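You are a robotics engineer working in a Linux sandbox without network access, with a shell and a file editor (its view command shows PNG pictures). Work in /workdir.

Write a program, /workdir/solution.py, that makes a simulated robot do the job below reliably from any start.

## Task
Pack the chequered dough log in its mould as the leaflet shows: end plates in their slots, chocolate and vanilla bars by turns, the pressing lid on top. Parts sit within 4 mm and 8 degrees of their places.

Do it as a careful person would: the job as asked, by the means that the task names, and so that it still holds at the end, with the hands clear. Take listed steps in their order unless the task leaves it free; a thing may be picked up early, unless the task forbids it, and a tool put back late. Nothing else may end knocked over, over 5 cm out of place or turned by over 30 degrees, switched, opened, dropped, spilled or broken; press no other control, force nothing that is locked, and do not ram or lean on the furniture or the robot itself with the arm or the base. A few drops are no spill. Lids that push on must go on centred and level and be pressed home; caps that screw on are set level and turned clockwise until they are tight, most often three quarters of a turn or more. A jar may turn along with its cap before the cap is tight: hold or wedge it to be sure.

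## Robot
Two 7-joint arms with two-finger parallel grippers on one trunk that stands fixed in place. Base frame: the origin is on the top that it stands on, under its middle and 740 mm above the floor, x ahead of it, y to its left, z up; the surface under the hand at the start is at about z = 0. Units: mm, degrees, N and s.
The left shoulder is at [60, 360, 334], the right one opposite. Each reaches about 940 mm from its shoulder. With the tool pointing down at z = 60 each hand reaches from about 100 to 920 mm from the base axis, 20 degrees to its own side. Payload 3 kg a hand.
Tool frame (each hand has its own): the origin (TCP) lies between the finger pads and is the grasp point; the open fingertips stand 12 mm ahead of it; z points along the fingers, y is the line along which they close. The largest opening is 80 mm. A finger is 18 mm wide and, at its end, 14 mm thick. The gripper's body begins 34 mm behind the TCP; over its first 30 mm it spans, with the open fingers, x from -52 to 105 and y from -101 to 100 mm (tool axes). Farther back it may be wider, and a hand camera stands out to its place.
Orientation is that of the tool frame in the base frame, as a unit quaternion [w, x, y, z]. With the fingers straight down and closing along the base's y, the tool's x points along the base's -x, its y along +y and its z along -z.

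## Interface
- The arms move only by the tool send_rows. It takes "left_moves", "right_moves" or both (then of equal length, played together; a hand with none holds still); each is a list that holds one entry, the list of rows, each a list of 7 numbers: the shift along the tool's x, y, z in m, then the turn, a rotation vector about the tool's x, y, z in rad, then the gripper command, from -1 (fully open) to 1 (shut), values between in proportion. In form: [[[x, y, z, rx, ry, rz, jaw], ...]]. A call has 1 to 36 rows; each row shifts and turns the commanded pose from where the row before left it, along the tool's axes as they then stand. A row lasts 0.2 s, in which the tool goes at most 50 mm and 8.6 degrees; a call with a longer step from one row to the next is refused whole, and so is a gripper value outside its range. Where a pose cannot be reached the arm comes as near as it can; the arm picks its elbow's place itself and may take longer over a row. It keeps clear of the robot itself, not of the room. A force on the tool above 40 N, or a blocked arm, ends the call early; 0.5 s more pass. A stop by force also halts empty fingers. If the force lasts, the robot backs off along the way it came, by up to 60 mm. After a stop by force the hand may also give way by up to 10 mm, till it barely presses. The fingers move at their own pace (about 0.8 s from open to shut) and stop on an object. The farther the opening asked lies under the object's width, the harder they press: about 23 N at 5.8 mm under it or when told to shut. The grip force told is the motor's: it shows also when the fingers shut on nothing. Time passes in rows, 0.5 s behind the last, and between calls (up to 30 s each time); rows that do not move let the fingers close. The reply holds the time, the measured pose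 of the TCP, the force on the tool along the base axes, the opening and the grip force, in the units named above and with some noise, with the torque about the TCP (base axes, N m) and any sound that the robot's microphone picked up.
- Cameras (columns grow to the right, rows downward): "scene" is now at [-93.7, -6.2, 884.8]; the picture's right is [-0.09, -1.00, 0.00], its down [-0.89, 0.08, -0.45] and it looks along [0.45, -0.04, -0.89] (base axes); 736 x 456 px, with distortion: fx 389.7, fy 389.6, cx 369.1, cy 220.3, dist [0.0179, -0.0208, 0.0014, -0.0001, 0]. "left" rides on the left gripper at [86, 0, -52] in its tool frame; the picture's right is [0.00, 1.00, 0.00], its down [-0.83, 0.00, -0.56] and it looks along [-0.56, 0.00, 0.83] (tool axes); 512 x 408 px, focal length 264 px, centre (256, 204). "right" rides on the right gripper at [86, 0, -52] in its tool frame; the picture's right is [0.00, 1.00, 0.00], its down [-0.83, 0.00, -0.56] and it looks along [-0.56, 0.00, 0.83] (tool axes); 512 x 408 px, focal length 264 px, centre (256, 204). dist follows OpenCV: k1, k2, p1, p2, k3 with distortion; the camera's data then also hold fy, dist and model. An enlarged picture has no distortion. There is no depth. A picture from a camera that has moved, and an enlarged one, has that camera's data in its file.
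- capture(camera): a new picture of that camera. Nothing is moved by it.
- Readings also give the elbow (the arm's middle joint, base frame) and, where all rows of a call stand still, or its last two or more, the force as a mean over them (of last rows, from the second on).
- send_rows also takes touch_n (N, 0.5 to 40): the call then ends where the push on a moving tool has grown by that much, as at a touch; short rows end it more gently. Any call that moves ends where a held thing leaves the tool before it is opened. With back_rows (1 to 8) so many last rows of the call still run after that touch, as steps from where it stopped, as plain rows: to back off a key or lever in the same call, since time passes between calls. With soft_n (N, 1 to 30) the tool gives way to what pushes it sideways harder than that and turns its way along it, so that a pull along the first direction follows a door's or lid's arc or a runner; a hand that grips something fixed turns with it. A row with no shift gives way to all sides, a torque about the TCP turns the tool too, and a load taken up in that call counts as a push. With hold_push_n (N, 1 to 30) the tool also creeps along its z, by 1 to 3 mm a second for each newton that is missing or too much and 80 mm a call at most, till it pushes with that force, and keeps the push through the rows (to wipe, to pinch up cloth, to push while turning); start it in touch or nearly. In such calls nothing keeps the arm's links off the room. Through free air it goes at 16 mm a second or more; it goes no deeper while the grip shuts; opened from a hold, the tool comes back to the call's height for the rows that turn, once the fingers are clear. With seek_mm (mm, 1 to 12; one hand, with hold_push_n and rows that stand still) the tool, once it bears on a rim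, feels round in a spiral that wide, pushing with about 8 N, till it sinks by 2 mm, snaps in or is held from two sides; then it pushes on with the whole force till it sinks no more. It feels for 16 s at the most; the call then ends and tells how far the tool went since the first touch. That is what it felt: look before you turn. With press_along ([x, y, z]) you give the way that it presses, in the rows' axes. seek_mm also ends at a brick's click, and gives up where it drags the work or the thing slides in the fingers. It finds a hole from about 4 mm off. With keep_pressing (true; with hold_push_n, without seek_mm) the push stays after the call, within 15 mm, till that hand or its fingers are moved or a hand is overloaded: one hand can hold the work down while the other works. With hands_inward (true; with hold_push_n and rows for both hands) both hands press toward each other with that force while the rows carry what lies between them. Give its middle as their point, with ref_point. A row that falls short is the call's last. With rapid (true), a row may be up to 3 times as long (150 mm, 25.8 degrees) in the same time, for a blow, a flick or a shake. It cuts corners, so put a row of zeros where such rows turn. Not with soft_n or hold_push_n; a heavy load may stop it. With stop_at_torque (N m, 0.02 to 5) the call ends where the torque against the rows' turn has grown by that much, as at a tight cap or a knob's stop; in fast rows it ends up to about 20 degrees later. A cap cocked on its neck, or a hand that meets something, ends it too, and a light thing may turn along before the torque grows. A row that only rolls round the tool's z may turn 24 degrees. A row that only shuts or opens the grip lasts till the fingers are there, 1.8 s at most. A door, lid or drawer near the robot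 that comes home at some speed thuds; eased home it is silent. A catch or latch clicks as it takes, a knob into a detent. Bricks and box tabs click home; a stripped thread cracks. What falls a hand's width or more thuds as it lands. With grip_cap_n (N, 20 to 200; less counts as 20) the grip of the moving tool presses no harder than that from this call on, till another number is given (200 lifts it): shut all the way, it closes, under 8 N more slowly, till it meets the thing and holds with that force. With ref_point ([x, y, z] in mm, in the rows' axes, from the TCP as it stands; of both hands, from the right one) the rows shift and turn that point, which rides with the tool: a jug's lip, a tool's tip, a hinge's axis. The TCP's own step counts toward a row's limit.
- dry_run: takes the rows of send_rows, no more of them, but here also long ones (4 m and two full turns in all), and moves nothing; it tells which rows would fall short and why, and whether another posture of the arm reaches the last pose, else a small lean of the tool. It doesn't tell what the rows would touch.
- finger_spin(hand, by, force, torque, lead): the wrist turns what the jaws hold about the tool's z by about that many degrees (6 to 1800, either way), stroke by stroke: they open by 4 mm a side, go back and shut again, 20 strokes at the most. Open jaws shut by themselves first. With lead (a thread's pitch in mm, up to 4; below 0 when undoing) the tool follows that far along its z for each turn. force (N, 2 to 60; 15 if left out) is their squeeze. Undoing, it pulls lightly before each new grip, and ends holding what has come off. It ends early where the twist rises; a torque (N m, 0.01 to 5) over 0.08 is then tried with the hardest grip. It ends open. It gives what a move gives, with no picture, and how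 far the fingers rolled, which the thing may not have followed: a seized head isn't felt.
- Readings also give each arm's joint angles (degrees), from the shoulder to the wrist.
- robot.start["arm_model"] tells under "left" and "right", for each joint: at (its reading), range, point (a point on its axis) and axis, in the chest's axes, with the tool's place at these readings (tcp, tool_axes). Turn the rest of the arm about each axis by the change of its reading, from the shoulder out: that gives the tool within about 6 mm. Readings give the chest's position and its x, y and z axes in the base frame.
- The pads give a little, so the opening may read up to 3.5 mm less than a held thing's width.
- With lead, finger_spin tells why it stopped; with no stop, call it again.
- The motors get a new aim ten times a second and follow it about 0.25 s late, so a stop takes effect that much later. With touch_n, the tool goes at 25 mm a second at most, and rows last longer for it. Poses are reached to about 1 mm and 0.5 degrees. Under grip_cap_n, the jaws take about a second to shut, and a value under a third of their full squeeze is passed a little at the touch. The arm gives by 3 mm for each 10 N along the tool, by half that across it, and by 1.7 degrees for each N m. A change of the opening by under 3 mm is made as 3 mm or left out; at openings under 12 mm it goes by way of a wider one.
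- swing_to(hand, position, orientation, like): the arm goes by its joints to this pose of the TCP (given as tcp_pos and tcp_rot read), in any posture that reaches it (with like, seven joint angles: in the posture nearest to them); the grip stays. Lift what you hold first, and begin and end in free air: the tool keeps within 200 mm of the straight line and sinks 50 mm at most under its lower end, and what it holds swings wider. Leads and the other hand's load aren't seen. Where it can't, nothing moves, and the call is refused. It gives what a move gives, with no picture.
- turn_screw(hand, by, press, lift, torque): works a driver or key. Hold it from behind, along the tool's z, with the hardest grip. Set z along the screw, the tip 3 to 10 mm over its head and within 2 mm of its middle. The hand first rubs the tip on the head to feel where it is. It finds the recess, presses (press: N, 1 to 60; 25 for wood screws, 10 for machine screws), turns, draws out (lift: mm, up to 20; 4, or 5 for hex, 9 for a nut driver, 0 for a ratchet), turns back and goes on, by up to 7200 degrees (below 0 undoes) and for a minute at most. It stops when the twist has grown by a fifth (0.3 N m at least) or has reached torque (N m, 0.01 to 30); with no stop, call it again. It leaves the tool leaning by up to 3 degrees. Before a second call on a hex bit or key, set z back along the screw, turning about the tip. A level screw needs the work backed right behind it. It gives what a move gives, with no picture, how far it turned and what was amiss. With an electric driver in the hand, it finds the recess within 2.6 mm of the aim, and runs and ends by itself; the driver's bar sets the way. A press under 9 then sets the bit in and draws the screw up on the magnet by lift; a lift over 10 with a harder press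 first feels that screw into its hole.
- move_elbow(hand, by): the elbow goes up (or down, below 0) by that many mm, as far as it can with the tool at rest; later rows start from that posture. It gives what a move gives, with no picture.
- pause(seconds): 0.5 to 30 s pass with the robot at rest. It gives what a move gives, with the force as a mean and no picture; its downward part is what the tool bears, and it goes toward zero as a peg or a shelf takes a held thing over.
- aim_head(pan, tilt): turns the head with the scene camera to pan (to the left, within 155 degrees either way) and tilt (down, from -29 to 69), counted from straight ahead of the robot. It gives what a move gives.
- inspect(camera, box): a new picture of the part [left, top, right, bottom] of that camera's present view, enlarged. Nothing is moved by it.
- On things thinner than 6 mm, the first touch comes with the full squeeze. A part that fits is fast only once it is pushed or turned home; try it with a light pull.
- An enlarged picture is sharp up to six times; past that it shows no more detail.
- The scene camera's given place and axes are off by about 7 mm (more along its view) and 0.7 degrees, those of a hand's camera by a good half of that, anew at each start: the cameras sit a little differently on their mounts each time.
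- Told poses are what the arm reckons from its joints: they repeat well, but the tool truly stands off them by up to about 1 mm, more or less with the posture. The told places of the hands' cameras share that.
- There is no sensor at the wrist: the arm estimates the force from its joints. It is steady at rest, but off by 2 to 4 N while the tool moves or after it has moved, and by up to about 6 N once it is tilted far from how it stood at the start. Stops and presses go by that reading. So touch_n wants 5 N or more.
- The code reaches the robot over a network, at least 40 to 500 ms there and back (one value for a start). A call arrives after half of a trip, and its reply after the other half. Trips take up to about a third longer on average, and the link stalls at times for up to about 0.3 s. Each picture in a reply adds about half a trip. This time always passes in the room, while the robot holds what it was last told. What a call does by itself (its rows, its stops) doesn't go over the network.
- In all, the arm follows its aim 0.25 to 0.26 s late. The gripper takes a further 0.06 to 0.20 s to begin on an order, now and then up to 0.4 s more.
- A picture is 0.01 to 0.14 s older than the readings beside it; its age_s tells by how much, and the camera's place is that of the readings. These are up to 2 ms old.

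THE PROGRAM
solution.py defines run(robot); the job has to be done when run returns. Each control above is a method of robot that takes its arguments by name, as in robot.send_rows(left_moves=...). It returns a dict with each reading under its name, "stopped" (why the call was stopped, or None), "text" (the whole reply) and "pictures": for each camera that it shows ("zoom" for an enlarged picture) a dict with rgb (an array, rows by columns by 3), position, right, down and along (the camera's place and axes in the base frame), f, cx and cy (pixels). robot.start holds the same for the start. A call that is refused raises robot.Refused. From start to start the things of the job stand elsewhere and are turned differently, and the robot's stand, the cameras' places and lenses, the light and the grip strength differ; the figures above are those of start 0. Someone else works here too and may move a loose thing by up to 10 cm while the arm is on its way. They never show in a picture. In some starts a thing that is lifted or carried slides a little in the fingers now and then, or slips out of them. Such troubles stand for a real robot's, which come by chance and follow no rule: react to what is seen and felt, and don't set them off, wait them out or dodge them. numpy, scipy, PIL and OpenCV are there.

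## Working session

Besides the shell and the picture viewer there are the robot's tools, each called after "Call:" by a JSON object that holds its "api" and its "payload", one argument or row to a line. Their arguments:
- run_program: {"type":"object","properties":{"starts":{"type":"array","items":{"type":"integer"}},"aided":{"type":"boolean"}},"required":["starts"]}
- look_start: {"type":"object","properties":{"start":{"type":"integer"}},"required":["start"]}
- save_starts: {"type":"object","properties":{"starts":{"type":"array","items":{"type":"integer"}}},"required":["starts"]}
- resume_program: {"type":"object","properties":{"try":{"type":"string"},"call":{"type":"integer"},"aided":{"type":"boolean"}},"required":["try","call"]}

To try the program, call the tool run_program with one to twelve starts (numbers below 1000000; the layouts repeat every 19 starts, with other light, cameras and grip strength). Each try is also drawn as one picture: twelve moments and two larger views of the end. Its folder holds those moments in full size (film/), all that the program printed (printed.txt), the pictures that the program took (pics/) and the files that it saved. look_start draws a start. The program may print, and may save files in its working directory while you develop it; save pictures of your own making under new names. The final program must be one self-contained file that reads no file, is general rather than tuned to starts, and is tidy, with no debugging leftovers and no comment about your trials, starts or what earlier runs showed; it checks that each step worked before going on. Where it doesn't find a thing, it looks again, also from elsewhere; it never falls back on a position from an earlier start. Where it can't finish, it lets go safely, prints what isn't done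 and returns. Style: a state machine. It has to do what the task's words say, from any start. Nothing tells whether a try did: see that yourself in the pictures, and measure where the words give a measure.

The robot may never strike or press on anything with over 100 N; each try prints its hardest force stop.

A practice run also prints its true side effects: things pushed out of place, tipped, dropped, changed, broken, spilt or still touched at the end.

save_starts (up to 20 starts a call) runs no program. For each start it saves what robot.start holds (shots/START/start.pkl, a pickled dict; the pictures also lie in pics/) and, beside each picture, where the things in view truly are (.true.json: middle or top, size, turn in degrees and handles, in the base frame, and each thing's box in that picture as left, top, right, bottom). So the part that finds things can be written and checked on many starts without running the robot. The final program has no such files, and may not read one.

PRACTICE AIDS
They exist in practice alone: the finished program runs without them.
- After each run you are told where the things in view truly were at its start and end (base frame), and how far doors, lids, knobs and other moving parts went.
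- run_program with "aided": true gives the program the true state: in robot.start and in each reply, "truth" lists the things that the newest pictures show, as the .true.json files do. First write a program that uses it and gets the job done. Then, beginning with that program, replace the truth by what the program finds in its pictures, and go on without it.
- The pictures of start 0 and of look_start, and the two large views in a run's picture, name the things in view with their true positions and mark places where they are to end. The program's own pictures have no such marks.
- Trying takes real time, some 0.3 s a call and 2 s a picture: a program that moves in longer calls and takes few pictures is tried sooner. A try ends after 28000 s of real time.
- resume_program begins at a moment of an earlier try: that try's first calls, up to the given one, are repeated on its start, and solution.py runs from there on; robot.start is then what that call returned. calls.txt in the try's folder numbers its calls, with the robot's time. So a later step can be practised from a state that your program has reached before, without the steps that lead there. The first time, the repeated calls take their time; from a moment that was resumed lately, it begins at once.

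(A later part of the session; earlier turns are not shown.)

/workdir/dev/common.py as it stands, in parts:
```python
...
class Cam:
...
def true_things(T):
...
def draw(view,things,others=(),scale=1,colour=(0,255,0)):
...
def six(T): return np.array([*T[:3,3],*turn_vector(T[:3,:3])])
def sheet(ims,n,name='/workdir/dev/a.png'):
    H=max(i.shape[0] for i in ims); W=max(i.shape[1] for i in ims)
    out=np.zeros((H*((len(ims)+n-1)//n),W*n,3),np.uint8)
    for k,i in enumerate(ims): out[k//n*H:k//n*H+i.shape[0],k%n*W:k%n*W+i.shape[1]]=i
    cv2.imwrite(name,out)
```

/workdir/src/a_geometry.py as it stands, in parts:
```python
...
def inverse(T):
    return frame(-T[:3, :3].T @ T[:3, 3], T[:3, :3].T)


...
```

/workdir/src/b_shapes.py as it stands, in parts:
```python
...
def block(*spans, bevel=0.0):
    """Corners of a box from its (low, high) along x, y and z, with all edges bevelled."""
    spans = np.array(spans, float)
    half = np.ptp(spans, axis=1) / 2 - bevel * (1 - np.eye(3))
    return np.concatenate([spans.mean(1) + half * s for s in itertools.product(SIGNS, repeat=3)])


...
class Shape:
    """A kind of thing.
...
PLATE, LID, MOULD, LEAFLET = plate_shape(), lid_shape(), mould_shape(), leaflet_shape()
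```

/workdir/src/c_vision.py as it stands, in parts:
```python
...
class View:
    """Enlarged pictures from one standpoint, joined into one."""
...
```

```bash
cd /workdir && cat src/b_shapes.py src/c_vision.py
```

```text
# ---------------------------------------------------------------- the things of the job

def block(*spans, bevel=0.0):
    """Corners of a box from its (low, high) along x, y and z, with all edges bevelled."""
    spans = np.array(spans, float)
    half = np.ptp(spans, axis=1) / 2 - bevel * (1 - np.eye(3))
    return np.concatenate([spans.mean(1) + half * s for s in itertools.product(SIGNS, repeat=3)])


def faces_of(corners):
    """The planes (outward normal, offset) that bound a convex solid."""
    return np.unique(ConvexHull(corners).equations.round(7) + 0.0, axis=0)


class Edges:
    """Evenly spread points on the edges of convex solids, each with the two faces that meet there."""

    def __init__(self, solids, spacing):
        rows = []
        for corners in solids:
            faces = faces_of(corners)
            on = np.abs(corners @ faces[:, :3].T + faces[:, 3]) < 1e-3
            for i, j in itertools.combinations(range(len(faces)), 2):
                ends, along = corners[on[:, i] & on[:, j]], unit(np.cross(faces[i, :3], faces[j, :3]))
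                length = np.ptp(ends @ along) if len(ends) else 0
                n = int(length / spacing + 0.6)
                rows += [(ends[np.argmin(ends @ along)] + along * length * (k + 0.5) / n, along, faces[i, :3], faces[j, :3])
                         for k in range(n)]
        self.point, self.along, self.first, self.second = np.array(rows).swapaxes(0, 1)

    def facing(self, eye):
        """How far an eye (or each of a stack) stands before the first and the second face."""
        return [eye @ n.T - dot(n, self.point) for n in (self.first, self.second)]


class Shape:
    """A kind of thing.

    solids: its convex pieces; bulk: boxes round them; outline: a plain solid, or several, to search by;
    tint: the mix of log red, green and blue in which it stands out; creases: whether inner edges show well.
    """

    def __init__(self, name, solids, bulk, outline=None, tint=None, creases=False, spacing=3.0):
        self.name, self.bulk, self.tint, self.creases = name, Boxes.spanning(*bulk), tint, creases
        self.faces = [faces_of(s) for s in solids]
        self.corners = np.concatenate([block(*span) for span in bulk])
        self.edges = Edges(solids, spacing)
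        self.outline = Edges(outline or [block(*bulk[0])], 5 * spacing)


class Thing:
    """A shape at a pose."""

    def __init__(self, shape, pose):
        self.shape, self.pose = shape, pose

    @property
    def bulk(self):
        return self.shape.bulk.at(self.pose)

    @property
    def corners(self):
        return carry(self.pose, self.shape.corners)

    def hides(self, points, eye, skin):
        """Which of the points this thing, grown by skin, hides from an eye."""
        local, origin = carry(inverse(self.pose), points), carry(inverse(self.pose), eye)
        hidden = np.zeros(len(points), bool)
        for faces in self.shape.faces:
            start = local @ faces[:, :3].T + faces[:, 3] - skin
            rate = (origin - local) @ faces[:, :3].T
            meet = -start / np.where(np.abs(rate) < 1e-9, 1e-9, rate)
            hidden |= np.where(rate < 0, meet, 0).max(1).clip(0) < np.where(rate < 0, 1, meet).min(1).clip(None, 1)
        return hidden


BAR_LENGTH, BAR_SIDE = 120.0, 18.0
FLOOR, RIM = 20.0, 86.0                      # the mould's floor and the tops of its posts
WALL, SLOT, GAP = 28.0, 64.5, 24.0           # from its middle to the walls, the slots and the posts' inner ends
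PLATE_HEIGHT, LID_HEIGHT = 82.0, 36.0
BOARD = 10.0                                 # the thickness of the boards that the parts are laid out on


def bar_shape(name, tint):
    span = (-BAR_LENGTH / 2, BAR_LENGTH / 2), *[(-BAR_SIDE / 2, BAR_SIDE / 2)] * 2
    return Shape(name, [block(*span, bevel=1.5)], [span], tint=tint)


def plate_shape():
    h = PLATE_HEIGHT / 2
    span = (-32.5, 32.5), (-2.5, 2.5), (-h, h)
    solid = np.concatenate([block(*span[:2], (2.5 - h, h - 2.5)), block((-31.3, 31.3), (-1.3, 1.3), span[2])])
    return Shape('end plate', [solid], [span], tint=(-0.5, 0, 0.5))


def lid_shape():
    h = LID_HEIGHT / 2
    slab, handle = ((-60, 60), (-27, 27), (-h, 8 - h)), ((-30, 30), (-9, 9), (8 - h, h))
    return Shape('pressing lid', [block(*slab), block(*handle, bevel=1.75)], [slab, handle],
                 outline=[block(*slab[:2], (7 - h, 8 - h))], tint=(-0.3, 1.2, -0.5), creases=True)


def mould_shape():
    base = (-90, 90), (-55, 55), (0, FLOOR)
    solids, bulk = [block(*base)], [base]
    for a, b in itertools.product(SIGNS, repeat=2):
        for ends, face in (((GAP, SLOT - 3), WALL), ((SLOT - 3, SLOT + 3), WALL + 5), ((SLOT + 3, 80), WALL)):
            section = (face, FLOOR + 0.2), (face, RIM - 3), (face + 2, RIM), (44, RIM), (44, FLOOR + 0.2)
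            solids.append(np.array([(a * x, b * y, z) for x in ends for y, z in section], float))
        bulk.append((sorted((a * GAP, a * 80)), sorted((b * WALL, b * 44)), (FLOOR, RIM)))
    return Shape('mould', solids, bulk, outline=[block(*span) for span in bulk], creases=True, spacing=4.0)


def leaflet_shape():
    """A leaning sheet, with the middle of its lower edge as origin and its back to y."""
    lean = turn(X, -25.0)
    span = (-210, 210), (0, 3), (0, 292)
    shape = Shape('leaflet', [block(*span) @ lean.T], [span], outline=[block(*span) @ lean.T], tint=(-0.2, 0.2, 0.5), spacing=8.0)
    shape.bulk, shape.corners = shape.bulk.at(frame(R=lean)) + Boxes.spanning(((-210, 210), (110, 200), (0, 240))), shape.corners @ lean.T
    return shape


CHOCOLATE, VANILLA = bar_shape('chocolate bar', (1.2, -1.2, 0)), bar_shape('vanilla bar', (-0.8, 1.8, -0.8))
PLATE, LID, MOULD, LEAFLET = plate_shape(), lid_shape(), mould_shape(), leaflet_shape()


# ---------------------------------------------------------------- seeing

class Camera:
    """One of the robot's cameras, with the correction that takes its told pose to its true one."""

    def __init__(self, robot, name):
        self.robot, self.name, self.fix = robot, name, np.eye(4)
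        picture = robot.start['pictures'][name]
        self.size = np.array(picture['rgb'].shape[1::-1])
        self.f, self.centre = picture['f'], np.array([picture['cx'], picture['cy']])

    @staticmethod
    def pose_in(picture):
        axes = np.stack([picture['right'], picture['down'], picture['along']], 1)
        return frame(picture['position'], Rotation.from_matrix(axes).as_matrix())

    def look(self, pose, points, tiles=1):
        """An enlarged view of the points from where the camera stands, pieced from tiles x tiles pictures."""
        local = carry(inverse(pose), points)
        pixels = self.centre + self.f * local[:, :2] / np.maximum(local[:, 2:], 1)
        low, high = np.clip([pixels.min(0), pixels.max(0)], 0, self.size)
        span = self.size * np.clip(((high - low) / self.size).max(), 0.2, 1)
        low = np.clip((low + high - span) / 2, 0, self.size - span)
        tile = span / tiles * (1.04 if tiles > 1 else 1)
        corners = [low + (span - tile) * k / max(tiles - 1, 1) for k in np.ndindex(tiles, tiles)]
        return View(self, [self.robot.inspect(camera=self.name, box=[*map(float, c), *map(float, c + tile)])['pictures']['zoom']
                           for c in corners])


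class View:
    """Enlarged pictures from one standpoint, joined into one."""

    def __init__(self, camera, pictures):
        self.camera, self.told, self.f = camera, Camera.pose_in(pictures[0]), pictures[0]['f']
        scales = [self.f / p['f'] for p in pictures]
        firsts = np.array([[-p['cx'] * s, -p['cy'] * s] for p, s in zip(pictures, scales)])
        lasts = firsts + [np.array(p['rgb'].shape[1::-1]) * s for p, s in zip(pictures, scales)]
        self.centre, self.size = -firsts.min(0), (lasts.max(0) - firsts.min(0)).round().astype(int)
        self.rgb = np.zeros((*self.size[::-1], 3), np.float32)
        for p, s, first in zip(pictures, scales, firsts):
            place = np.hstack([np.eye(2) * s, (first + self.centre + (s - 1) / 2)[:, None]])
            cv2.warpAffine(p['rgb'].astype(np.float32), place, tuple(self.size.tolist()), self.rgb, borderMode=cv2.BORDER_TRANSPARENT)
        self.rgb = cv2.GaussianBlur(self.rgb, (0, 0), 0.7) + 8

    @property
    def pose(self):
        return self.told @ self.camera.fix

    def pixels(self, local):
        """Where points given in the camera's frame lie in the picture, and whether they are in it."""
        at = self.centre - 0.5 + self.f * local[..., :2] / np.maximum(local[..., 2:], 1)
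        return at, ((at > 2) & (at < self.size - 3)).all(-1) & (local[..., 2] > 1)

    def likeness(self, shape, poses, margin):
        """For each pose, how well the picture stands out inside the shape's outline: 1 at best."""
        poses = inverse(self.pose) @ poses
        blur = margin / 2.5 * self.f / np.median(poses[:, 2, 3].clip(50))
        image = cv2.GaussianBlur(np.log(self.rgb), (0, 0), blur)
        image = image if shape.tint is None else (image @ np.float32(shape.tint))[..., None]
        e, inward, scores = shape.outline, min(margin, shape.bulk.halves.min() + 1), []
        for part in np.array_split(poses, len(poses) // 4000 + 1):
            R, t = part[:, :3, :3], part[:, :3, 3]
            a, b = e.facing(-apply(R.swapaxes(1, 2), t))
            i, j = np.nonzero(a * b < 0)
            point = apply(R[i], e.point[j]) + t[i]
            out = apply(R[i], unit(e.first[j] * np.abs(b[i, j, None]) + e.second[j] * np.abs(a[i, j, None])))
            at, seen = self.pixels(np.stack([point - inward * out, point + margin * out]))
            at = np.rint(at * seen[..., None]).astype(int)
            step = np.subtract(*image[at[..., 1], at[..., 0]])
            step = np.linalg.norm(step, axis=1) / 3 if shape.tint is None else step[:, 0]
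            count = np.maximum(np.bincount(i, seen.all(0), len(part)), 0.7 * np.bincount(i, minlength=len(part)) + 1e-6)
            scores.append(np.bincount(i, np.tanh(step / 0.12) * seen.all(0), len(part)) / count)
        return np.concatenate(scores)

    def match(self, thing, others, reach):
        """Seeks the thing's visible edges within reach of where its pose puts them.

        Gives the edge points, the direction across each, how far off the edge shows, its contrast and a pixel's size there.
        """
        e, T, eye = thing.shape.edges, thing.pose, self.pose[:3, 3]
        a, b = e.facing(carry(inverse(T), eye))
        rim = a * b < 0
        use = rim | ((a > 0) & (b > 0) & (dot(e.first, e.second) < 0.85) & thing.shape.creases)
        points, along, outward = carry(T, e.point[use]), e.along[use] @ T[:3, :3].T, (e.first + e.second)[use] @ T[:3, :3].T
        across = np.cross(along, unit(points - eye))
        ok = self.pixels(carry(inverse(self.pose), points))[1] & (np.linalg.norm(across, axis=1) > 0.25)
        across = unit(across * np.sign(dot(across, outward) + 1e-9)[:, None])
        ok[ok] = ~thing.hides(points[ok] + 0.1 * unit(outward[ok]), eye, 0.0)
        ok[ok] = ~self.inside(thing, points[ok])
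        for other in others:
            ok[ok] = ~other.hides(points[ok], eye, -0.3)
        points, along, across = points[ok], along[ok], across[ok]
        grain = carry(inverse(self.pose), points)[:, 2] / self.f
        if not len(points):
            return points, across, grain, grain, grain
        reach = reach + 1.5 * grain[:, None]
        offsets = reach * np.linspace(-1, 1, 25)
        width = np.maximum(reach / 12, 0.8 * grain[:, None])
        spots = (points[:, None, None, None] + across[:, None, None, None] * (offsets[..., None] + width[..., None] * SIGNS)[..., None, None]
                 + along[:, None, None, None] * np.linspace(-1.2, 1.2, 4)[:, None])
        at = self.pixels(carry(inverse(self.pose), spots))[0].astype(np.float32)
        colour = cv2.remap(self.rgb, at.reshape(len(points), -1, 2), None, cv2.INTER_LINEAR, borderMode=cv2.BORDER_REPLICATE)
        colour = colour.reshape(*at.shape[:-1], 3).mean(3)
        step = (colour[:, :, 0] - colour[:, :, 1]) / colour.mean((1, 2))[:, None]
        strength = np.linalg.norm(step, axis=2)
        if not thing.shape.creases:
            strength = np.maximum(0.25 * strength + step @ thing.shape.tint, 0)
        peak = (strength[:, 1:-1] >= strength[:, :-2]) & (strength[:, 1:-1] > strength[:, 2:])
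        k = np.argmax(peak * strength[:, 1:-1] * np.exp(-1.5 * np.linspace(-1, 1, 25)[1:-1] ** 2), 1) + 1
        i = np.arange(len(points))
        before, best, after = strength[i, k - 1], strength[i, k], strength[i, k + 1]
        found = offsets[i, k] + reach[:, 0] / 24 * np.clip((before - after) / np.minimum(before - 2 * best + after, -1e-9), -1, 1)
        return points, across, found, best * peak.any(1), grain

    @staticmethod
    def inside(thing, points):
        """Which points lie where two of the thing's own solids join."""
        local = carry(inverse(thing.pose), points)
        return sum(((local @ f[:, :3].T + f[:, 3]).max(1) < 0.05).astype(int) for f in thing.shape.faces) > 1


FAINT = 0.03     # the least contrast that counts as an edge


def fit(thing, views, others, spread, reaches=(6, 4, 2.5, 1.5, 1, 0.7), camera_spread=None):
    """Moves a thing till its edges lie on those in the views; gives the share of its visible edges that then do.

    spread tells how far it may be from its first pose, along and about its own axes;
    with camera_spread the camera's correction is found as well.
    """
    first, camera = thing.pose, views[0].camera
    stiffness = np.concatenate([spread, np.full(6, 1e-4) if camera_spread is None else camera_spread]) ** -2.0
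    for reach in reaches:
        rows, found, grain = [], [], []
        for view in views:
            points, across, offset, contrast, size = view.match(thing, others, reach)
            keep = contrast > FAINT
            terms = []
            for T, sign in ((thing.pose, 1), (view.pose, -1)):
                n = across[keep] @ T[:3, :3]
                terms += [sign * n, sign * np.radians(np.cross(carry(inverse(T), points[keep]), n))]
            rows.append(np.hstack(terms))
            found.append(offset[keep])
            grain.append(size[keep])
        J, found, grain = np.vstack(rows), np.concatenate(found), np.concatenate(grain)
        moved = inverse(first) @ thing.pose, np.eye(4) if camera_spread is None else camera.fix
        so_far = np.concatenate([(*T[:3, 3], *turn_vector(T[:3, :3])) for T in moved])
        change = np.zeros(12)
        for round_ in range(8):
            tolerance = np.maximum(0.12 + 0.4 * grain, reach / (2 + round_))
            weight = 1 / (1 + ((found - J @ change) / tolerance) ** 2) / (2 * tolerance) ** 2
            change = np.linalg.solve(J.T @ (J * weight[:, None]) + np.diag(stiffness), J.T @ (weight * found) - stiffness * so_far)
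        thing.pose = thing.pose @ frame(change[:3], turn_by(change[3:6]))
        if camera_spread is not None:
            camera.fix = camera.fix @ frame(change[6:9], turn_by(change[9:]))
    return support(thing, views, others)


def support(thing, views, others):
    """The share of the thing's visible edges that the views bear out."""
    good = count = 0
    for view in views:
        _, _, offset, contrast, grain = view.match(thing, others, 1.0)
        good += np.sum((contrast > FAINT) & (np.abs(offset) < 0.3 + 0.6 * grain))
        count += len(offset)
    return good / max(count, 25)
```

```bash
cd /workdir && cat dev/common.py dev/p1.py dev/e11.py
```

```text
import pickle,json,time,sys,glob,os
for f in sorted(glob.glob('/workdir/src/[a-e]_*.py')): exec(compile(open(f).read(),f,'exec'))
np.set_printoptions(precision=2,suppress=True,linewidth=200)
class Cam:
    def __init__(s): s.fix=np.eye(4)
KIND={'chocolate dough bar':CHOCOLATE,'vanilla dough bar':VANILLA,'end plate':PLATE,'pressing lid':LID,'log mould':MOULD,'leaflet':LEAFLET}
def true_things(T):
    out=[]
    for t in T:
        if t['name'] not in KIND: continue
        s=KIND[t['name']]; P=flat(*t['centre'],t['yaw'])
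        if s is MOULD: P[2,3]=0
        if s is LEAFLET: P=at_height(P,0)@flat(0,-96,0)
        th=Thing(s,P); th.tilt=t.get('tilt',0); out.append(th)
    return out
def draw(view,things,others=(),scale=1,colour=(0,255,0)):
    im=np.clip(view.rgb-8,0,255).astype('u1')[:,:,::-1].copy()
    if scale!=1: im=cv2.resize(im,None,fx=scale,fy=scale,interpolation=cv2.INTER_CUBIC)
    for t in things:
        P,N,off,c,g=view.match(t,[o for o in list(things)+list(others) if o is not t],1.0)
        at=view.pixels(carry(inverse(view.pose),P))[0]
        good=(c>FAINT)&(np.abs(off)<.3+.6*g)
        for q,k in zip((at+.5)*scale-.5,good): cv2.circle(im,(int(q[0]*16),int(q[1]*16)),16,colour if k else (0,0,255),-1,cv2.LINE_AA,shift=4)
    return im
def six(T): return np.array([*T[:3,3],*turn_vector(T[:3,:3])])
def sheet(ims,n,name='/workdir/dev/a.png'):
    H=max(i.shape[0] for i in ims); W=max(i.shape[1] for i in ims)
    out=np.zeros((H*((len(ims)+n-1)//n),W*n,3),np.uint8)
    for k,i in enumerate(ims): out[k//n*H:k//n*H+i.shape[0],k%n*W:k%n*W+i.shape[1]]=i
    cv2.imwrite(name,out)
import pickle,json,time,sys
exec(open('/workdir/src/a_geometry.py').read())
np.set_printoptions(precision=0,suppress=True,linewidth=200)
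s=pickle.load(open('shots/0/start.pkl','rb'))
K={h:Kinematics(s['arm_model'][h],np.array(s['chest position'])) for h in('left','right')}
def selfgap(k,q):
    P,A,t,R=k.forward(q)
    ends=np.stack([t[:,None]+apply(R[:,None],np.array([[0,104,-40],[0,-104,-40],[0,104,-95],[0,-104,-95],[105,0,-60],[0,0,0]]))],0)[0]
    ends=np.concatenate([ends],1)
    base=k.point[0]
    d=np.linalg.norm(ends[...,:2]-base[:2],axis=2).min(1)-95
    w=np.stack([P[:,5],P[:,6]],1)
    d2=np.linalg.norm(w[...,:2]-base[:2],axis=2).min(1)-150
    return np.minimum(d,d2)
def follow(k,q,poses):
    m=np.minimum(k.slack(q),selfgap(k,q)/3); idx=np.arange(len(q))
    for T in poses:
        ok=m>2; q,m,idx=q[ok],m[ok],idx[ok]
        if not len(q): break
        n=k.step(q,T); m=np.minimum.reduce([m,k.slack(n),selfgap(k,n)/3,30-np.abs(n-q).max(1)]); q=n
    ok=m>2
    return q[ok],m[ok],idx[ok]
def spin(A,B,sense):
    d=(yaw_of(B)-yaw_of(A))%360-(360 if sense<0 else 0)
    return [frame(A[:3,3]+(B[:3,3]-A[:3,3])*s,turn(Z,d*s)@A[:3,:3]) for s in (0,1/3,2/3,1)],d
for i in range(19):
    T=json.load(open(f'shots/{i}/pics/000_scene.true.json'))['things']
    mo=[t for t in T if t['name']=='log mould'][0]['centre']
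    t0=time.time();out=[]
    for t in T:
        if not (t['name'].endswith(' bar') or t['name'] in('end plate','pressing lid')): continue
        x,y,z=t['centre']; pl=t['name']=='end plate'
        best={}
        for h,k in K.items():
            for f in(0,180):
                G=flat(x,y,84 if pl else z+13.5,t['yaw']+f)@DOWNWARD
                Q=k.postures(G)
                if not len(Q): continue
                Q=Q[(np.abs(Q[:,0])<100)&(np.abs(Q[:,2])<100)]
                q1,m1,i1=follow(k,Q,glide([G,at_height(G,150)]))
                if len(q1): best['g'+h[0]]=max(best.get('g'+h[0],0),m1.max())
                for py in((0,180) if pl else(-90,90)):
                    P=flat(mo[0],mo[1],94 if pl else 43,py)@DOWNWARD
                    for se in SIGNS:
                        w,d=spin(at_height(G,150),at_height(P,150),se)
                        if abs(d)>270 or not len(q1): continue
                        q2,m2,i2=follow(k,q1,glide(w+[P]))
                        if len(q2):
                            m=np.minimum(m2,m1[i2]); j=m.argmax()
                            if m[j]>best.get(h,(0,))[0]: best[h]=(m[j],Q[i1[i2[j]]],q2[j])
        b=max([best.get(h,(0,))[0] for h in K])
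        if b<7: print('  ',i,t['name'],t['centre'],t['yaw'],{h:(np.round(v[0]),*v[1:]) if isinstance(v,tuple) else round(v) for h,v in best.items()})
    print(i,round(time.time()-t0,1))
import pickle
def run(robot):
    S = robot.start
    chest = np.array(S['chest position'])
    log = {'truth': S['truth'], 'start': {k: v for k, v in S.items() if k != 'pictures'}}
    def swing(h, k, q):
        T = k.poses(np.array(q, float))[0]
        x, y, z, w = Rotation.from_matrix(T[:3, :3]).as_quat()
        return robot.swing_to(hand=h, position=T[:3, 3].tolist(), orientation=[w, x, y, z], like=[float(v) for v in q])
    K = {h: Kinematics(S['arm_model'][h], chest) for h in ('left', 'right')}
    for h in K:
        q = S[h + '_joint angles']
        swing(h, K[h], [q[0], -25, 0, 125, 0, 80, q[6]])
        r = swing(h, K[h], [-60, -25, 0, 125, 0, 80, -45])
    r = robot.aim_head(pan=0, tilt=62)
    r = robot.capture(camera='scene'); pic = r['pictures']['scene']
    log['full'] = pic; log['truth'] = r['truth']
    def proj(P):
        d = np.asarray(P, float) - pic['position']; z = d @ pic['along']
        return np.stack([pic['cx'] + pic['f'] * (d @ pic['right']) / z, pic['cy'] + pic['f'] * (d @ pic['down']) / z], -1)
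    log['tiles'] = []
    for xs in ((140, 420), (380, 700)):
        for ys in ((0, 560), (-600, 40)):
            u = proj([[x, y, 20] for x in xs for y in ys])
            box = np.clip([*u.min(0), *u.max(0)], 0, [736, 456] * 2)
            z = robot.inspect(camera='scene', box=box.tolist())['pictures']['zoom']
            log['tiles'].append(z)
    print([(round(z['f'] / pic['f'], 2), z['rgb'].shape) for z in log['tiles']])
    pickle.dump(log, open('log.pkl', 'wb'))
```

```bash
cd /workdir && cat dev/v1.py dev/v2.py dev/lib0.py; ls runs/016_start38 runs/016_start38/pics; cat shots/0/pics/000_scene.true.json | head -c 2500
```

```text
exec(open('/workdir/dev/common.py').read())
L={l['name']:l for l in pickle.load(open('runs/005_start0/log.pkl','rb'))}
TT=true_things(json.load(open('shots/0/pics/000_scene.true.json'))['things'])
cams={'left':Cam(),'right':Cam(),'scene':Cam()}
V={n:View(cams[l['cam']],[l['pic']]) for n,l in L.items()}
m=[t for t in TT if t.shape is MOULD][0]
for pre in('mr','ml'):
    vs=[v for n,v in V.items() if n.startswith(pre)]
    t0=time.time(); m.pose=flat(370,50,0,-90)
    s=fit(m,vs,[],[5,5,.001,.001,.001,2],reaches=(8,6,4,2.5,1.5,1,.7,.7),camera_spread=[4,4,4,.5,.5,.5])
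    print(pre,s,six(m.pose),six(vs[0].camera.fix),time.time()-t0)
    for v in vs:
        th=Thing(MOULD,m.pose); s=fit(th,[v],[],[5,5,.001,.001,.001,2]); print('   ',round(s,2),six(inverse(m.pose)@th.pose))
ims=[draw(V['ml1'],[m]),draw(V['mr2'],[m])]
for pre,sh in(('pl',PLATE),('li',LID),('va',VANILLA),('ch',CHOCOLATE)):
    vs=[v for n,v in V.items() if n.startswith(pre)]
    for t in TT:
        if t.shape is sh:
            p0=t.pose; s=fit(t,vs,[o for o in TT if o is not t],[5,5,5,5,5,5])
            if s>.3: print(pre,round(s,2),six(p0)[:3],six(inverse(p0)@t.pose))
            else: t.pose=p0
    ims+=[draw(v,[t for t in TT if t.shape is sh],TT) for v in vs[:2]+vs[4:]]
sheet(ims,4)
exec(open('/workdir/dev/v1.py').read().split("for pre,sh in")[0].replace("    for v in vs:","    for v in []:"))
def lid(d):
    t,hl,hw,b,sb,top=d; h=18
    slab,handle=((-60,60),(-27,27),(-h,t-h)),((-hl,hl),(-hw,hw),(t-h-b+.01,top))
    S=np.concatenate([block(*slab[:2],(-h+sb,t-h)),block((-60+sb,60-sb),(-27+sb,27-sb),slab[2])])
    return Shape('l',[S,block(*handle,bevel=b)],[slab,handle],creases=True)
vs=[v for n,v in V.items() if n.startswith('li')]
P0=[t for t in TT if t.shape is LID][0].pose
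def score(d):
    tot=[]
    for v in vs:
        th=Thing(lid(d),P0); fit(th,[v],[t for t in TT if t.shape is PLATE],[2,2,2,1,1,2],reaches=(2,1,.7))
        _,_,o,c,g=v.match(th,[t for t in TT if t.shape is PLATE],1.); tot.append(np.mean((c>FAINT)*np.exp(-(o/.35)**2)))
    return np.mean(tot)
d=np.array([6,30,9,1.75,1.,18]); best=score(d)
for st in(1,.5,.5,.25):
    for i in range(6):
        for s in(-1,1):
            e=d.copy(); e[i]+=s*st
            if e[4]<.05 or e[3]<.3: continue
            c=score(e)
            if c>best: best,d=c,e
    print(d,best)
th=Thing(lid(d),P0); print(fit(th,vs,[],[2,2,2,1,1,2]),six(th.pose))
import numpy as np, cv2, pickle
from scipy.spatial.transform import Rotation as Rot

def save(name, pic):
    cv2.imwrite(name + '.png', pic['rgb'][:, :, ::-1])

def down(yaw, pitch=0, roll=0):
    return Rot.from_euler('z', yaw, degrees=True).as_matrix() @ np.diag([-1., 1, -1]) @ Rot.from_euler('y', pitch, degrees=True).as_matrix() @ Rot.from_euler('x', roll, degrees=True).as_matrix()

class Bot:
    def __init__(s, robot):
        s.r = robot; s.last = robot.start; s.jaw = {'left': -1., 'right': -1.}; s.log = []; s.cmd = {h: s.pose(h) for h in ('left', 'right')}
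    def pose(s, h):
        q = s.last[h + '_tcp_rot']
        return np.array(s.last[h + '_tcp_pos'], float), Rot.from_quat([q[1], q[2], q[3], q[0]]).as_matrix()
    def rows(s, h, way, step=40, turn=8, hold=0):
        p, R = s.cmd[h]; rows = []
        for p1, R1 in way:
            p1 = np.array(p1, float); R1 = R if R1 is None else R1
            rv = Rot.from_matrix(R.T @ R1).as_rotvec()
            n = int(max(1, np.ceil(np.linalg.norm(p1 - p) / step), np.ceil(np.degrees(np.linalg.norm(rv)) / turn)))
            d = (p1 - p) / n
            for i in range(n):
                rows.append([*(R.T @ d / 1000), *(rv / n), s.jaw[h]])
                R = R @ Rot.from_rotvec(rv / n).as_matrix()
            p = p1
        s.cmd[h] = (p, R)
        rows += [[0] * 6 + [s.jaw[h]]] * hold
        return [[float(v) for v in r] for r in rows]
    def go(s, h, *way, step=40, turn=8, hold=0, **kw):
        rows = s.rows(h, way, step, turn, hold)
        for i in range(0, len(rows), 36):
            s.last = s.r.send_rows(**{h + '_moves': [rows[i:i + 36]]}, **kw)
            if s.last['stopped']: s.cmd[h] = s.pose(h); break
        p, R = s.pose(h); L = s.last
        print('go', h, np.round(way[-1][0], 1), 'err', np.round(p - way[-1][0], 1), np.round(np.degrees(Rot.from_matrix(R @ s.cmd[h][1].T).as_rotvec()), 2), 't', L['clock'], 'F', L[h + '_wrist_force'], 'M', L[h + '_moment'], 'w', L[h + '_grip_width'], L[h + '_grasp_force'], 'q', L[h + '_joint angles'], 'STOP ' + str(L['stopped']) if L['stopped'] else '')
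        return s.last
    def grip(s, h, w, n=1, **kw):
        s.jaw[h] = float(np.clip(1 - w / 40, -1, 1))
        s.last = L = s.r.send_rows(**{h + '_moves': [[[0] * 6 + [s.jaw[h]]] * n]}, **kw)
        print('grip', h, w, '->', L[h + '_grip_width'], L[h + '_grasp_force'], 'F', L[h + '_wrist_force'], L['stopped'])
    def shot(s, name, cam, box=None):
        r = s.r.capture(camera=cam) if box is None else s.r.inspect(camera=cam, box=[float(b) for b in box])
        pic = r['pictures']['zoom' if box is not None else cam]
        s.log.append(dict(name=name, cam=cam, pic=pic, left=s.pose('left'), right=s.pose('right'), truth=r.get('truth'), w=(s.last['left_grip_width'], s.last['right_grip_width'])))
        save(name, pic)
        return pic
    def dump(s):
        pickle.dump(s.log, open('log.pkl', 'wb'))
    def truth(s, name):
        return [t for t in s.r.capture(camera='scene')['truth'] if name in t['name']]

def proj(pic, P):
    d = np.asarray(P, float) - pic['position']
    z = d @ pic['along']
    return np.stack([pic['cx'] + pic['f'] * (d @ pic['right']) / z, pic['cy'] + pic['f'] * (d @ pic['down']) / z], -1)

def quat(R):
    q = Rot.from_matrix(R).as_quat(); return [float(v) for v in (q[3], *q[:3])]
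def line(a, b, n=12):
    rv = Rot.from_matrix(a[1].T @ b[1]).as_rotvec()
    return [(np.array(a[0]) * (1 - s) + np.array(b[0]) * s, a[1] @ Rot.from_rotvec(rv * s).as_matrix()) for s in np.linspace(0, 1, n + 1)[1:]]
def swing(b, h, p, R, q):
    try:
        b.last = L = b.r.swing_to(hand=h, position=[float(v) for v in p], orientation=quat(R), like=[float(v) for v in q])
    except b.r.Refused as e:
        print('swing refused', e); return False
    b.cmd[h] = (np.array(p, float), R)
    print('swing', h, p, 'err', np.round(b.pose(h)[0] - p, 1), 'dq', np.round(np.array(L[h + '_joint angles']) - q, 1), 't', L['clock'], L['stopped'], 'w', L[h + '_grip_width'])
    return True
def best(K, poses):
    """posture at poses[-1] from which the chain was best, starting at poses[0]"""
    Q = K.postures(np.array(poses[0][0], float), poses[0][1])
    ch = K.follow(Q, [x for a, c in zip(poses, poses[1:]) for x in line(a, c)])
    el = K.forward(ch.reshape(-1, 7))[0][:, 3, 2].reshape(len(ch), -1).min(0)
    sc = np.minimum(K.slack(ch).min(0), 12) + el / 50 - np.abs(Q[:, 0]) / 60 - np.abs(np.diff(ch, axis=0)).max((0, 2)) / 5
    i = sc.argmax(); print('best', np.round(Q[i]), np.round(ch[-1, i]), K.slack(ch).min(0)[i].round(1))
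    return ch[-1, i]
runs/016_start38:
calls.txt
film
film.png
log.pkl
pics
printed.txt
solution.py

runs/016_start38/pics:
000_left.json
000_left.png
000_right.json
000_right.png
000_scene.json
000_scene.png
007_scene.json
007_scene.png
008_zoom.json
008_zoom.png
009_zoom.json
009_zoom.png
010_zoom.json
010_zoom.png
011_zoom.json
011_zoom.png
{"time_s": 0.0, "things": [{"name": "chocolate dough bar", "centre": [262.0, 254.0, 19.0], "size": [120.0, 18.0, 18.0], "yaw": -74.0, "tilt": 0, "foot_top_z": [10.0, 28.0], "box": [220, 246, 273, 271]}, {"name": "vanilla dough bar", "centre": [292.0, -94.0, 19.0], "size": [120.0, 18.0, 18.0], "yaw": -18.0, "tilt": 0, "foot_top_z": [10.0, 28.0], "box": [381, 211, 397, 257]}, {"name": "chocolate dough bar", "centre": [319.0, 328.0, 19.0], "size": [120.0, 18.0, 18.0], "yaw": -94.0, "tilt": 0, "foot_top_z": [10.0, 28.0], "box": [192, 234, 243, 245]}, {"name": "vanilla dough bar", "centre": [274.0, -172.0, 19.0], "size": [120.0, 18.0, 18.0], "yaw": -4.0, "tilt": 0, "foot_top_z": [10.0, 28.0], "box": [415, 214, 428, 262]}, {"name": "chocolate dough bar", "centre": [372.0, 232.0, 19.0], "size": [120.0, 18.0, 18.0], "yaw": -180.0, "tilt": 0, "foot_top_z": [10.0, 28.0], "box": [253, 194, 262, 240]}, {"name": "vanilla dough bar", "centre": [271.0, -226.0, 19.0], "size": [120.0, 18.0, 18.0], "yaw": -4.0, "tilt": 0, "foot_top_z": [10.0, 28.0], "box": [436, 214, 451, 261]}, {"name": "chocolate dough bar", "centre": [419.0, 321.0, 19.0], "size": [120.0, 18.0, 18.0], "yaw": -94.0, "tilt": 0, "foot_top_z": [10.0, 28.0], "box": [198, 198, 248, 209]}, {"name": "vanilla dough bar", "centre": [259.0, -312.0, 19.0], "size": [120.0, 18.0, 18.0], "yaw": 88.0, "tilt": 9, "foot_top_z": [0.0, 37.0], "box": [454, 233, 503, 242]}, {"name": "chocolate dough bar",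 "centre": [488.0, 198.0, 18.0], "size": [120.0, 18.0, 18.0], "yaw": 99.0, "tilt": 9, "foot_top_z": [0.0, 36.0], "box": [248, 171, 295, 185]}, {"name": "end plate", "centre": [379.0, -261.0, 51.0], "size": [65.0, 5.0, 82.0], "yaw": -94.0, "tilt": 0, "foot_top_z": [10.0, 92.0], "box": [436, 182, 468, 198]}, {"name": "end plate", "centre": [439.0, -265.0, 51.0], "size": [65.0, 5.0, 82.0], "yaw": -94.0, "tilt": 0, "foot_top_z": [10.0, 92.0], "box": [434, 161, 464, 179]}, {"name": "pressing lid", "centre": [418.0, -175.0, 28.0], "size": [120.0, 54.0, 36.0], "yaw": 167.0, "tilt": 0, "foot_top_z": [10.0, 46.0], "box": [402, 167, 426, 210]}, {"name": "leaflet", "centre": [656.0, 74.0, 133.0], "size": [420.0, 193.0, 265.0], "yaw": -91.0, "tilt": 0, "foot_top_z": [0.0, 265.0], "box": [221, 32, 392, 160]}, {"name": "dough bar board", "centre": [369.0, 324.0, 5.0], "size": [220.0, 260.0, 10.0], "yaw": -94.0, "tilt": 0, "foot_top_z": [0.0, 10.0], "box": [168, 179, 270, 275]}, {"name": "log mould", "centre": [370.0, 50.0, 43.0], "size": [1
```

View /workdir/start0/pics/000_scene.png

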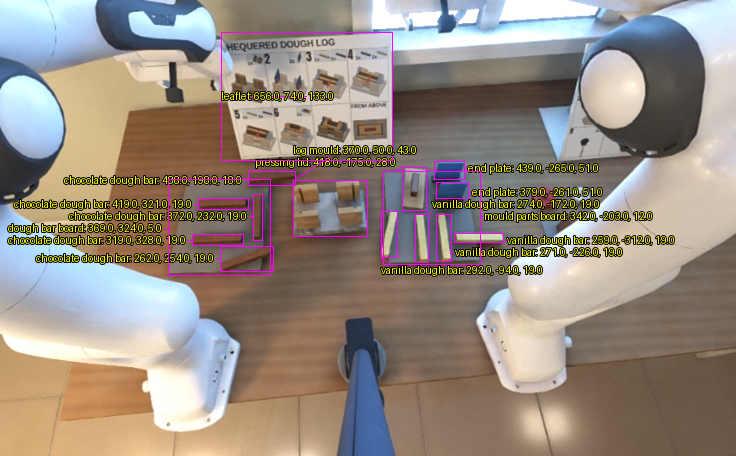

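```bash
cd /workdir && cat > dev/s0.py <<'E'
exec(open('/workdir/dev/common.py').read())
L=pickle.load(open('runs/016_start41/log.pkl','rb'))
v=View(Cam(),L['tiles']); print(v.size,v.f,v.centre)
TT=true_things(L['truth'])
for t in L['truth']: print(t['name'],t['centre'],t['size'],t['yaw'],t['tilt'])
cv2.imwrite('dev/a.png',draw(v,TT))
E
python dev/s0.py; for i in $(seq 0 18); do python - <<E
import json
T=json.load(open('shots/$i/pics/000_scene.true.json'))['things']
print($i, ' '.join(f"{t['name'][:3]}{t['name'][-2:]}({t['centre'][0]:.0f},{t['centre'][1]:.0f},{t['centre'][2]:.0f},{t['yaw']:.0f},t{t['tilt']})" for t in T if t['name'] in('log mould','leaflet','pressing lid','end plate') or 'board' in t['name']))
E
done
```

```text
[1525  751] 1153.8 [735.3 382.3]
chocolate dough bar [204.0, 248.0, 9.0] [120.0, 18.0, 18.0] -106.0 90
vanilla dough bar [255.0, -296.0, 18.0] [120.0, 18.0, 18.0] 82.0 9
chocolate dough bar [297.0, 142.0, 19.0] [120.0, 18.0, 18.0] -97.0 0
vanilla dough bar [306.0, -386.0, 19.0] [120.0, 18.0, 18.0] 1.0 0
chocolate dough bar [346.0, 136.0, 19.0] [120.0, 18.0, 18.0] -97.0 0
vanilla dough bar [307.0, -439.0, 19.0] [120.0, 18.0, 18.0] 1.0 0
chocolate dough bar [396.0, 130.0, 19.0] [120.0, 18.0, 18.0] -97.0 0
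vanilla dough bar [308.0, -492.0, 19.0] [120.0, 18.0, 18.0] 1.0 0
chocolate dough bar [402.0, 23.0, 19.0] [120.0, 18.0, 18.0] -28.0 0
end plate [418.0, -465.0, 51.0] [65.0, 5.0, 82.0] -89.0 0
end plate [478.0, -463.0, 51.0] [65.0, 5.0, 82.0] -89.0 0
pressing lid [443.0, -354.0, 28.0] [120.0, 54.0, 36.0] 1.0 0
0 endte(379,-261,51,-94,t0) endte(439,-265,51,-94,t0) preid(418,-175,28,167,t0) leaet(656,74,133,-91,t0) dourd(369,324,5,-94,t0) logld(370,50,43,-90,t0) mourd(342,-203,12,-94,t0)
1 endte(411,-373,51,-93,t0) endte(471,-376,51,-93,t0) preid(445,-265,28,-3,t0) mourd(374,-316,12,-93,t0) leaet(642,10,133,-86,t0) logld(370,-50,43,-90,t0) dourd(353,217,5,-95,t0)
2 endte(402,-357,51,-87,t0) endte(462,-354,51,-87,t0) preid(400,-227,28,95,t0) leaet(639,-43,133,-96,t0) mourd(360,-304,12,-87,t0) logld(370,-50,43,-90,t0) dourd(353,249,5,-84,t0)
3 endte(418,-465,51,-89,t0) endte(478,-464,51,-89,t0) preid(443,-354,28,1,t0) mourd(376,-411,12,-89,t0) leaet(635,-212,133,-92,t0) logld(370,-150,43,-90,t0) dourd(346,136,5,-97,t0)
4 endte(398,-246,51,-84,t0) endte(458,-240,51,-84,t0) preid(416,-134,28,6,t0) leaet(646,25,133,-92,t0) mourd(353,-195,12,-84,t0) logld(370,50,43,-90,t0) dourd(350,306,5,-89,t0)
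5 endte(414,-250,51,-81,t0) endte(474,-241,51,-81,t0) preid(425,-137,28,9,t0) leaet(652,97,133,-92,t0) mourd(366,-202,12,-81,t0) dourd(358,310,5,-84,t0) logld(370,50,43,-90,t0)
6 endte(401,-369,51,-84,t0) endte(460,-363,51,-84,t0) preid(401,-255,28,86,t0) dourd(358,248,5,-84,t0) leaet(615,-85,133,-90,t0) logld(370,-50,43,-90,t0) mourd(355,-319,12,-84,t0)
7 endte(412,-210,51,-88,t0) endte(472,-208,51,-88,t0) preid(436,-99,28,2,t0) leaet(654,65,133,-93,t0) dourd(367,391,5,-93,t0) mourd(370,-156,12,-88,t0) logld(370,100,43,-90,t0)
8 endte(389,-365,51,-98,t0) endte(448,-373,51,-98,t0) preid(433,-260,28,-8,t0) mourd(358,-304,12,-98,t0) leaet(641,-83,133,-93,t0) logld(370,-50,43,-90,t0)
9 endte(345,-270,51,-87,t0) endte(405,-267,51,-87,t0) preid(368,-159,28,3,t0) leaet(581,-9,133,-85,t0) dourd(311,277,5,-92,t0) mourd(303,-217,12,-87,t0) logld(320,50,43,-90,t0)
10 endte(411,-270,51,-85,t0) endte(471,-264,51,-85,t0) preid(401,-96,26,-161,t13) leaet(651,127,133,-89,t0) mourd(366,-219,12,-85,t0) dourd(360,320,5,-92,t0) logld(370,50,43,-90,t0)
11 endte(389,-371,51,-101,t0) endte(448,-383,51,-101,t0) preid(447,-221,28,-14,t0) leaet(644,-76,133,-91,t0) mourd(360,-310,12,-101,t0) logld(370,-50,43,-90,t0) dourd(369,198,5,-94,t0)
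12 endte(400,-365,51,-90,t0) endte(460,-365,51,-90,t0) preid(449,-221,28,155,t0) leaet(636,-101,133,-92,t0) mourd(360,-310,12,-90,t0) logld(370,-50,43,-90,t0)
13 endte(409,-277,51,-94,t0) endte(469,-282,51,-94,t0) preid(447,-141,28,-147,t0) leaet(625,79,133,-90,t0) dourd(364,358,5,-86,t0) mourd(373,-220,12,-94,t0) logld(370,50,43,-90,t0)
14 endte(400,-365,51,-90,t0) endte(460,-365,51,-90,t0) preid(446,-226,28,9,t0) leaet(636,-65,133,-88,t0) mourd(360,-310,12,-90,t0) dourd(362,191,5,-96,t0) logld(370,-50,43,-90,t0)
15 endte(364,-216,51,-89,t0) endte(424,-215,51,-89,t0) preid(394,-67,28,25,t0) leaet(580,84,133,-90,t0) dourd(308,369,5,-86,t0) logld(320,100,43,-90,t0)
16 endte(403,-327,51,-96,t0) endte(463,-334,51,-96,t0) preid(448,-203,28,117,t0) mourd(370,-268,12,-96,t0) leaet(632,33,133,-89,t0) dourd(359,251,5,-98,t0) logld(370,0,43,-90,t0)
17 endte(400,-265,51,-90,t0) endte(460,-265,51,-90,t0) preid(398,-116,28,-85,t0) leaet(632,17,133,-87,t0) mourd(360,-210,12,-90,t0) dourd(368,327,5,-93,t0) logld(370,50,43,-90,t0)
18 endte(409,-369,51,-77,t0) endte(468,-355,51,-77,t0) preid(433,-278,28,12,t0) leaet(638,7,133,-86,t0) dourd(362,192,5,-86,t0) mourd(358,-325,12,-77,t0) logld(370,-50,43,-90,t0)
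```

View /workdir/dev/a.png

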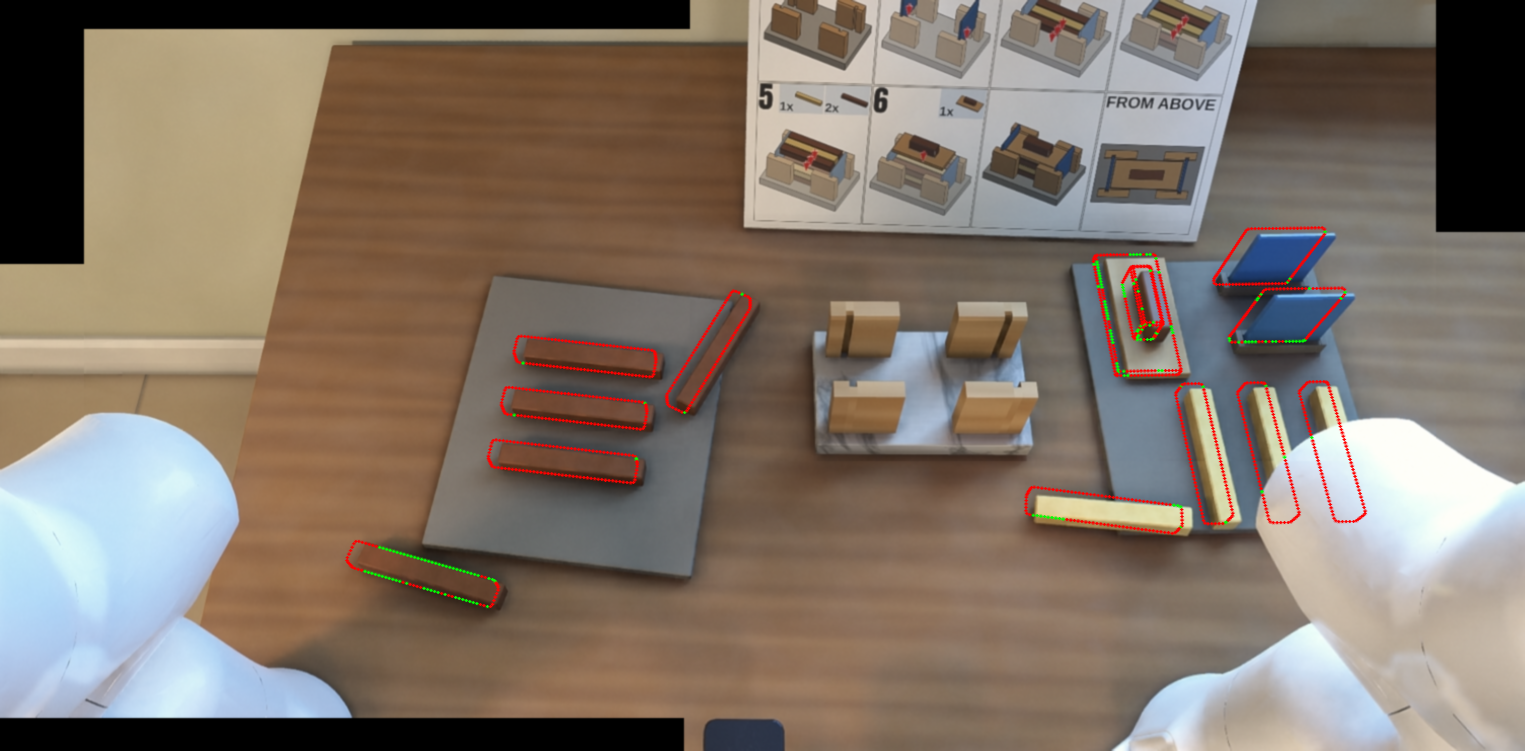

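```bash
cd /workdir && python - <<'E'
import re
s=open('src/b_shapes.py').read()
s=s.replace("""    slab, handle = ((-60, 60), (-27, 27), (-h, 8 - h)), ((-30, 30), (-9, 9), (8 - h, h))
    return Shape('pressing lid', [block(*slab), block(*handle, bevel=1.75)], [slab, handle],""",
"""    slab, handle = ((-60, 60), (-27, 27), (-h, 8 - h)), ((-30, 30), (-8, 8), (6 - h, h))
    return Shape('pressing lid', [block(*slab, bevel=0.8), block(*handle, bevel=2.0)], [slab, handle],""")
open('src/b_shapes.py','w').write(s)
E
cat > dev/s1.py <<'E'
exec(open('/workdir/dev/common.py').read())
ims=[]
for n in(38,39,41):
    L=pickle.load(open(f'runs/016_start{n}/log.pkl','rb'))
    v=View(Cam(),L['tiles'])
    T=json.load(open(f'shots/{n%19}/pics/000_scene.true.json'))['things']
    TT=true_things(T)
    m=[t for t in TT if t.shape is MOULD][0]
    print(fit(m,[v],[],[.001]*6,reaches=(14,10,6,4,2.5,1.5,1,.7),camera_spread=[5,5,7,.6,.6,.6]),six(v.camera.fix))
    for t in TT:
        if t is m: continue
        p=t.pose
        s=fit(t,[v],[o for o in TT if o is not t],[5,5,.01,.01,.01,3] if t.shape is not LEAFLET else [15,15,.01,3,.01,3],reaches=(15,10,6,4,2.5,1.5,1,.7) if t.shape is LEAFLET else(4,2.5,1.5,1))
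        print('  ',t.shape.name,round(s,2),six(inverse(p)@t.pose))
    ims.append(draw(v,TT))
sheet(ims[:2],1)
E
python dev/s1.py
```

```text
0.8958944281524927 [-4.9  -7.56 -3.87  0.09  0.22  0.53]
   chocolate bar 1.0 [-0.58 -0.35  0.   -0.    0.   -0.03]
   vanilla bar 1.0 [ 0.05  0.11 -0.    0.   -0.    0.05]
   chocolate bar 1.0 [ 0.05  0.21  0.   -0.    0.    0.44]
   vanilla bar 0.83 [-0.   -0.03  0.   -0.   -0.    0.21]
   chocolate bar 1.0 [-0.42 -0.33  0.    0.    0.    0.22]
   vanilla bar 0.98 [-0.67  0.02  0.   -0.   -0.    0.26]
   chocolate bar 1.0 [-0.52  0.08  0.   -0.    0.    0.39]
   vanilla bar 0.83 [-1.92  0.54  0.    0.   -0.   -3.71]
   chocolate bar 0.97 [ 0.75  0.36  0.    0.   -0.   -5.98]
   end plate 0.9 [ 0.38 -0.02 -0.    0.   -0.    0.4 ]
   end plate 0.72 [ 0.27 -0.48 -0.    0.   -0.    0.69]
   pressing lid 0.74 [-1.16  0.83  0.   -0.    0.    0.26]
   leaflet 0.9 [-0.03  2.45  0.   -2.32  0.   -0.44]
0.907624633431085 [ -0.22  -1.29 -15.62   0.51   0.01  -0.52]
   chocolate bar 0.39 [-0.15 -1.25 -0.   -0.   -0.   -0.23]
   vanilla bar 0.72 [ 1.79 -0.16  0.   -0.   -0.    2.55]
   chocolate bar 1.0 [ 0.51  0.09  0.   -0.    0.   -0.27]
   vanilla bar 0.99 [ 0.18 -0.4   0.   -0.   -0.   -0.09]
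   chocolate bar 1.0 [ 0.05 -0.28  0.   -0.    0.    0.41]
   vanilla bar 0.99 [ 0.37 -0.37  0.    0.   -0.   -0.05]
   chocolate bar 1.0 [-0.19 -0.39  0.   -0.   -0.   -0.33]
   vanilla bar 0.74 [-0.3   0.57  0.   -0.    0.   -0.7 ]
   chocolate bar 1.0 [ 0.07  0.1   0.    0.   -0.   -0.42]
   end plate 0.79 [ 0.6   0.49 -0.    0.   -0.    0.26]
   end plate 0.75 [-1.17 -2.94 -0.   -0.    0.    0.61]
   pressing lid 0.7 [ 0.59 -0.56  0.    0.   -0.   -0.01]
   leaflet 0.9 [ 0.42  2.77  0.   -2.55 -0.    0.4 ]
0.8974700399467377 [-1.69 -5.25 -3.47 -0.15 -0.35 -0.18]
   chocolate bar 0.9 [-0.2  -1.07  0.    0.    0.   -0.29]
   vanilla bar 0.88 [-1.56  0.4   0.    0.    0.    4.07]
   chocolate bar 1.0 [-0.26 -0.73  0.   -0.    0.    0.12]
   vanilla bar 1.0 [-0.39  0.04  0.    0.   -0.    0.35]
   chocolate bar 1.0 [-0.39  0.17  0.   -0.    0.    0.07]
   vanilla bar 0.56 [ 0.31  0.07  0.    0.   -0.    0.09]
   chocolate bar 1.0 [-0.37 -0.12  0.   -0.   -0.    0.11]
   vanilla bar 0.33 [ 0.38 -0.12  0.    0.    0.    0.35]
   chocolate bar 0.99 [-0.08  0.7   0.   -0.   -0.    0.03]
   end plate 0.88 [ 0.7   0.19 -0.    0.   -0.    0.24]
   end plate 0.77 [ 0.1  -0.06 -0.    0.   -0.    0.45]
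   pressing lid 0.8 [ 1.05 -1.47  0.    0.   -0.    0.54]
   leaflet 0.84 [-0.34  2.89 -0.   -2.16 -0.   -0.02]
```

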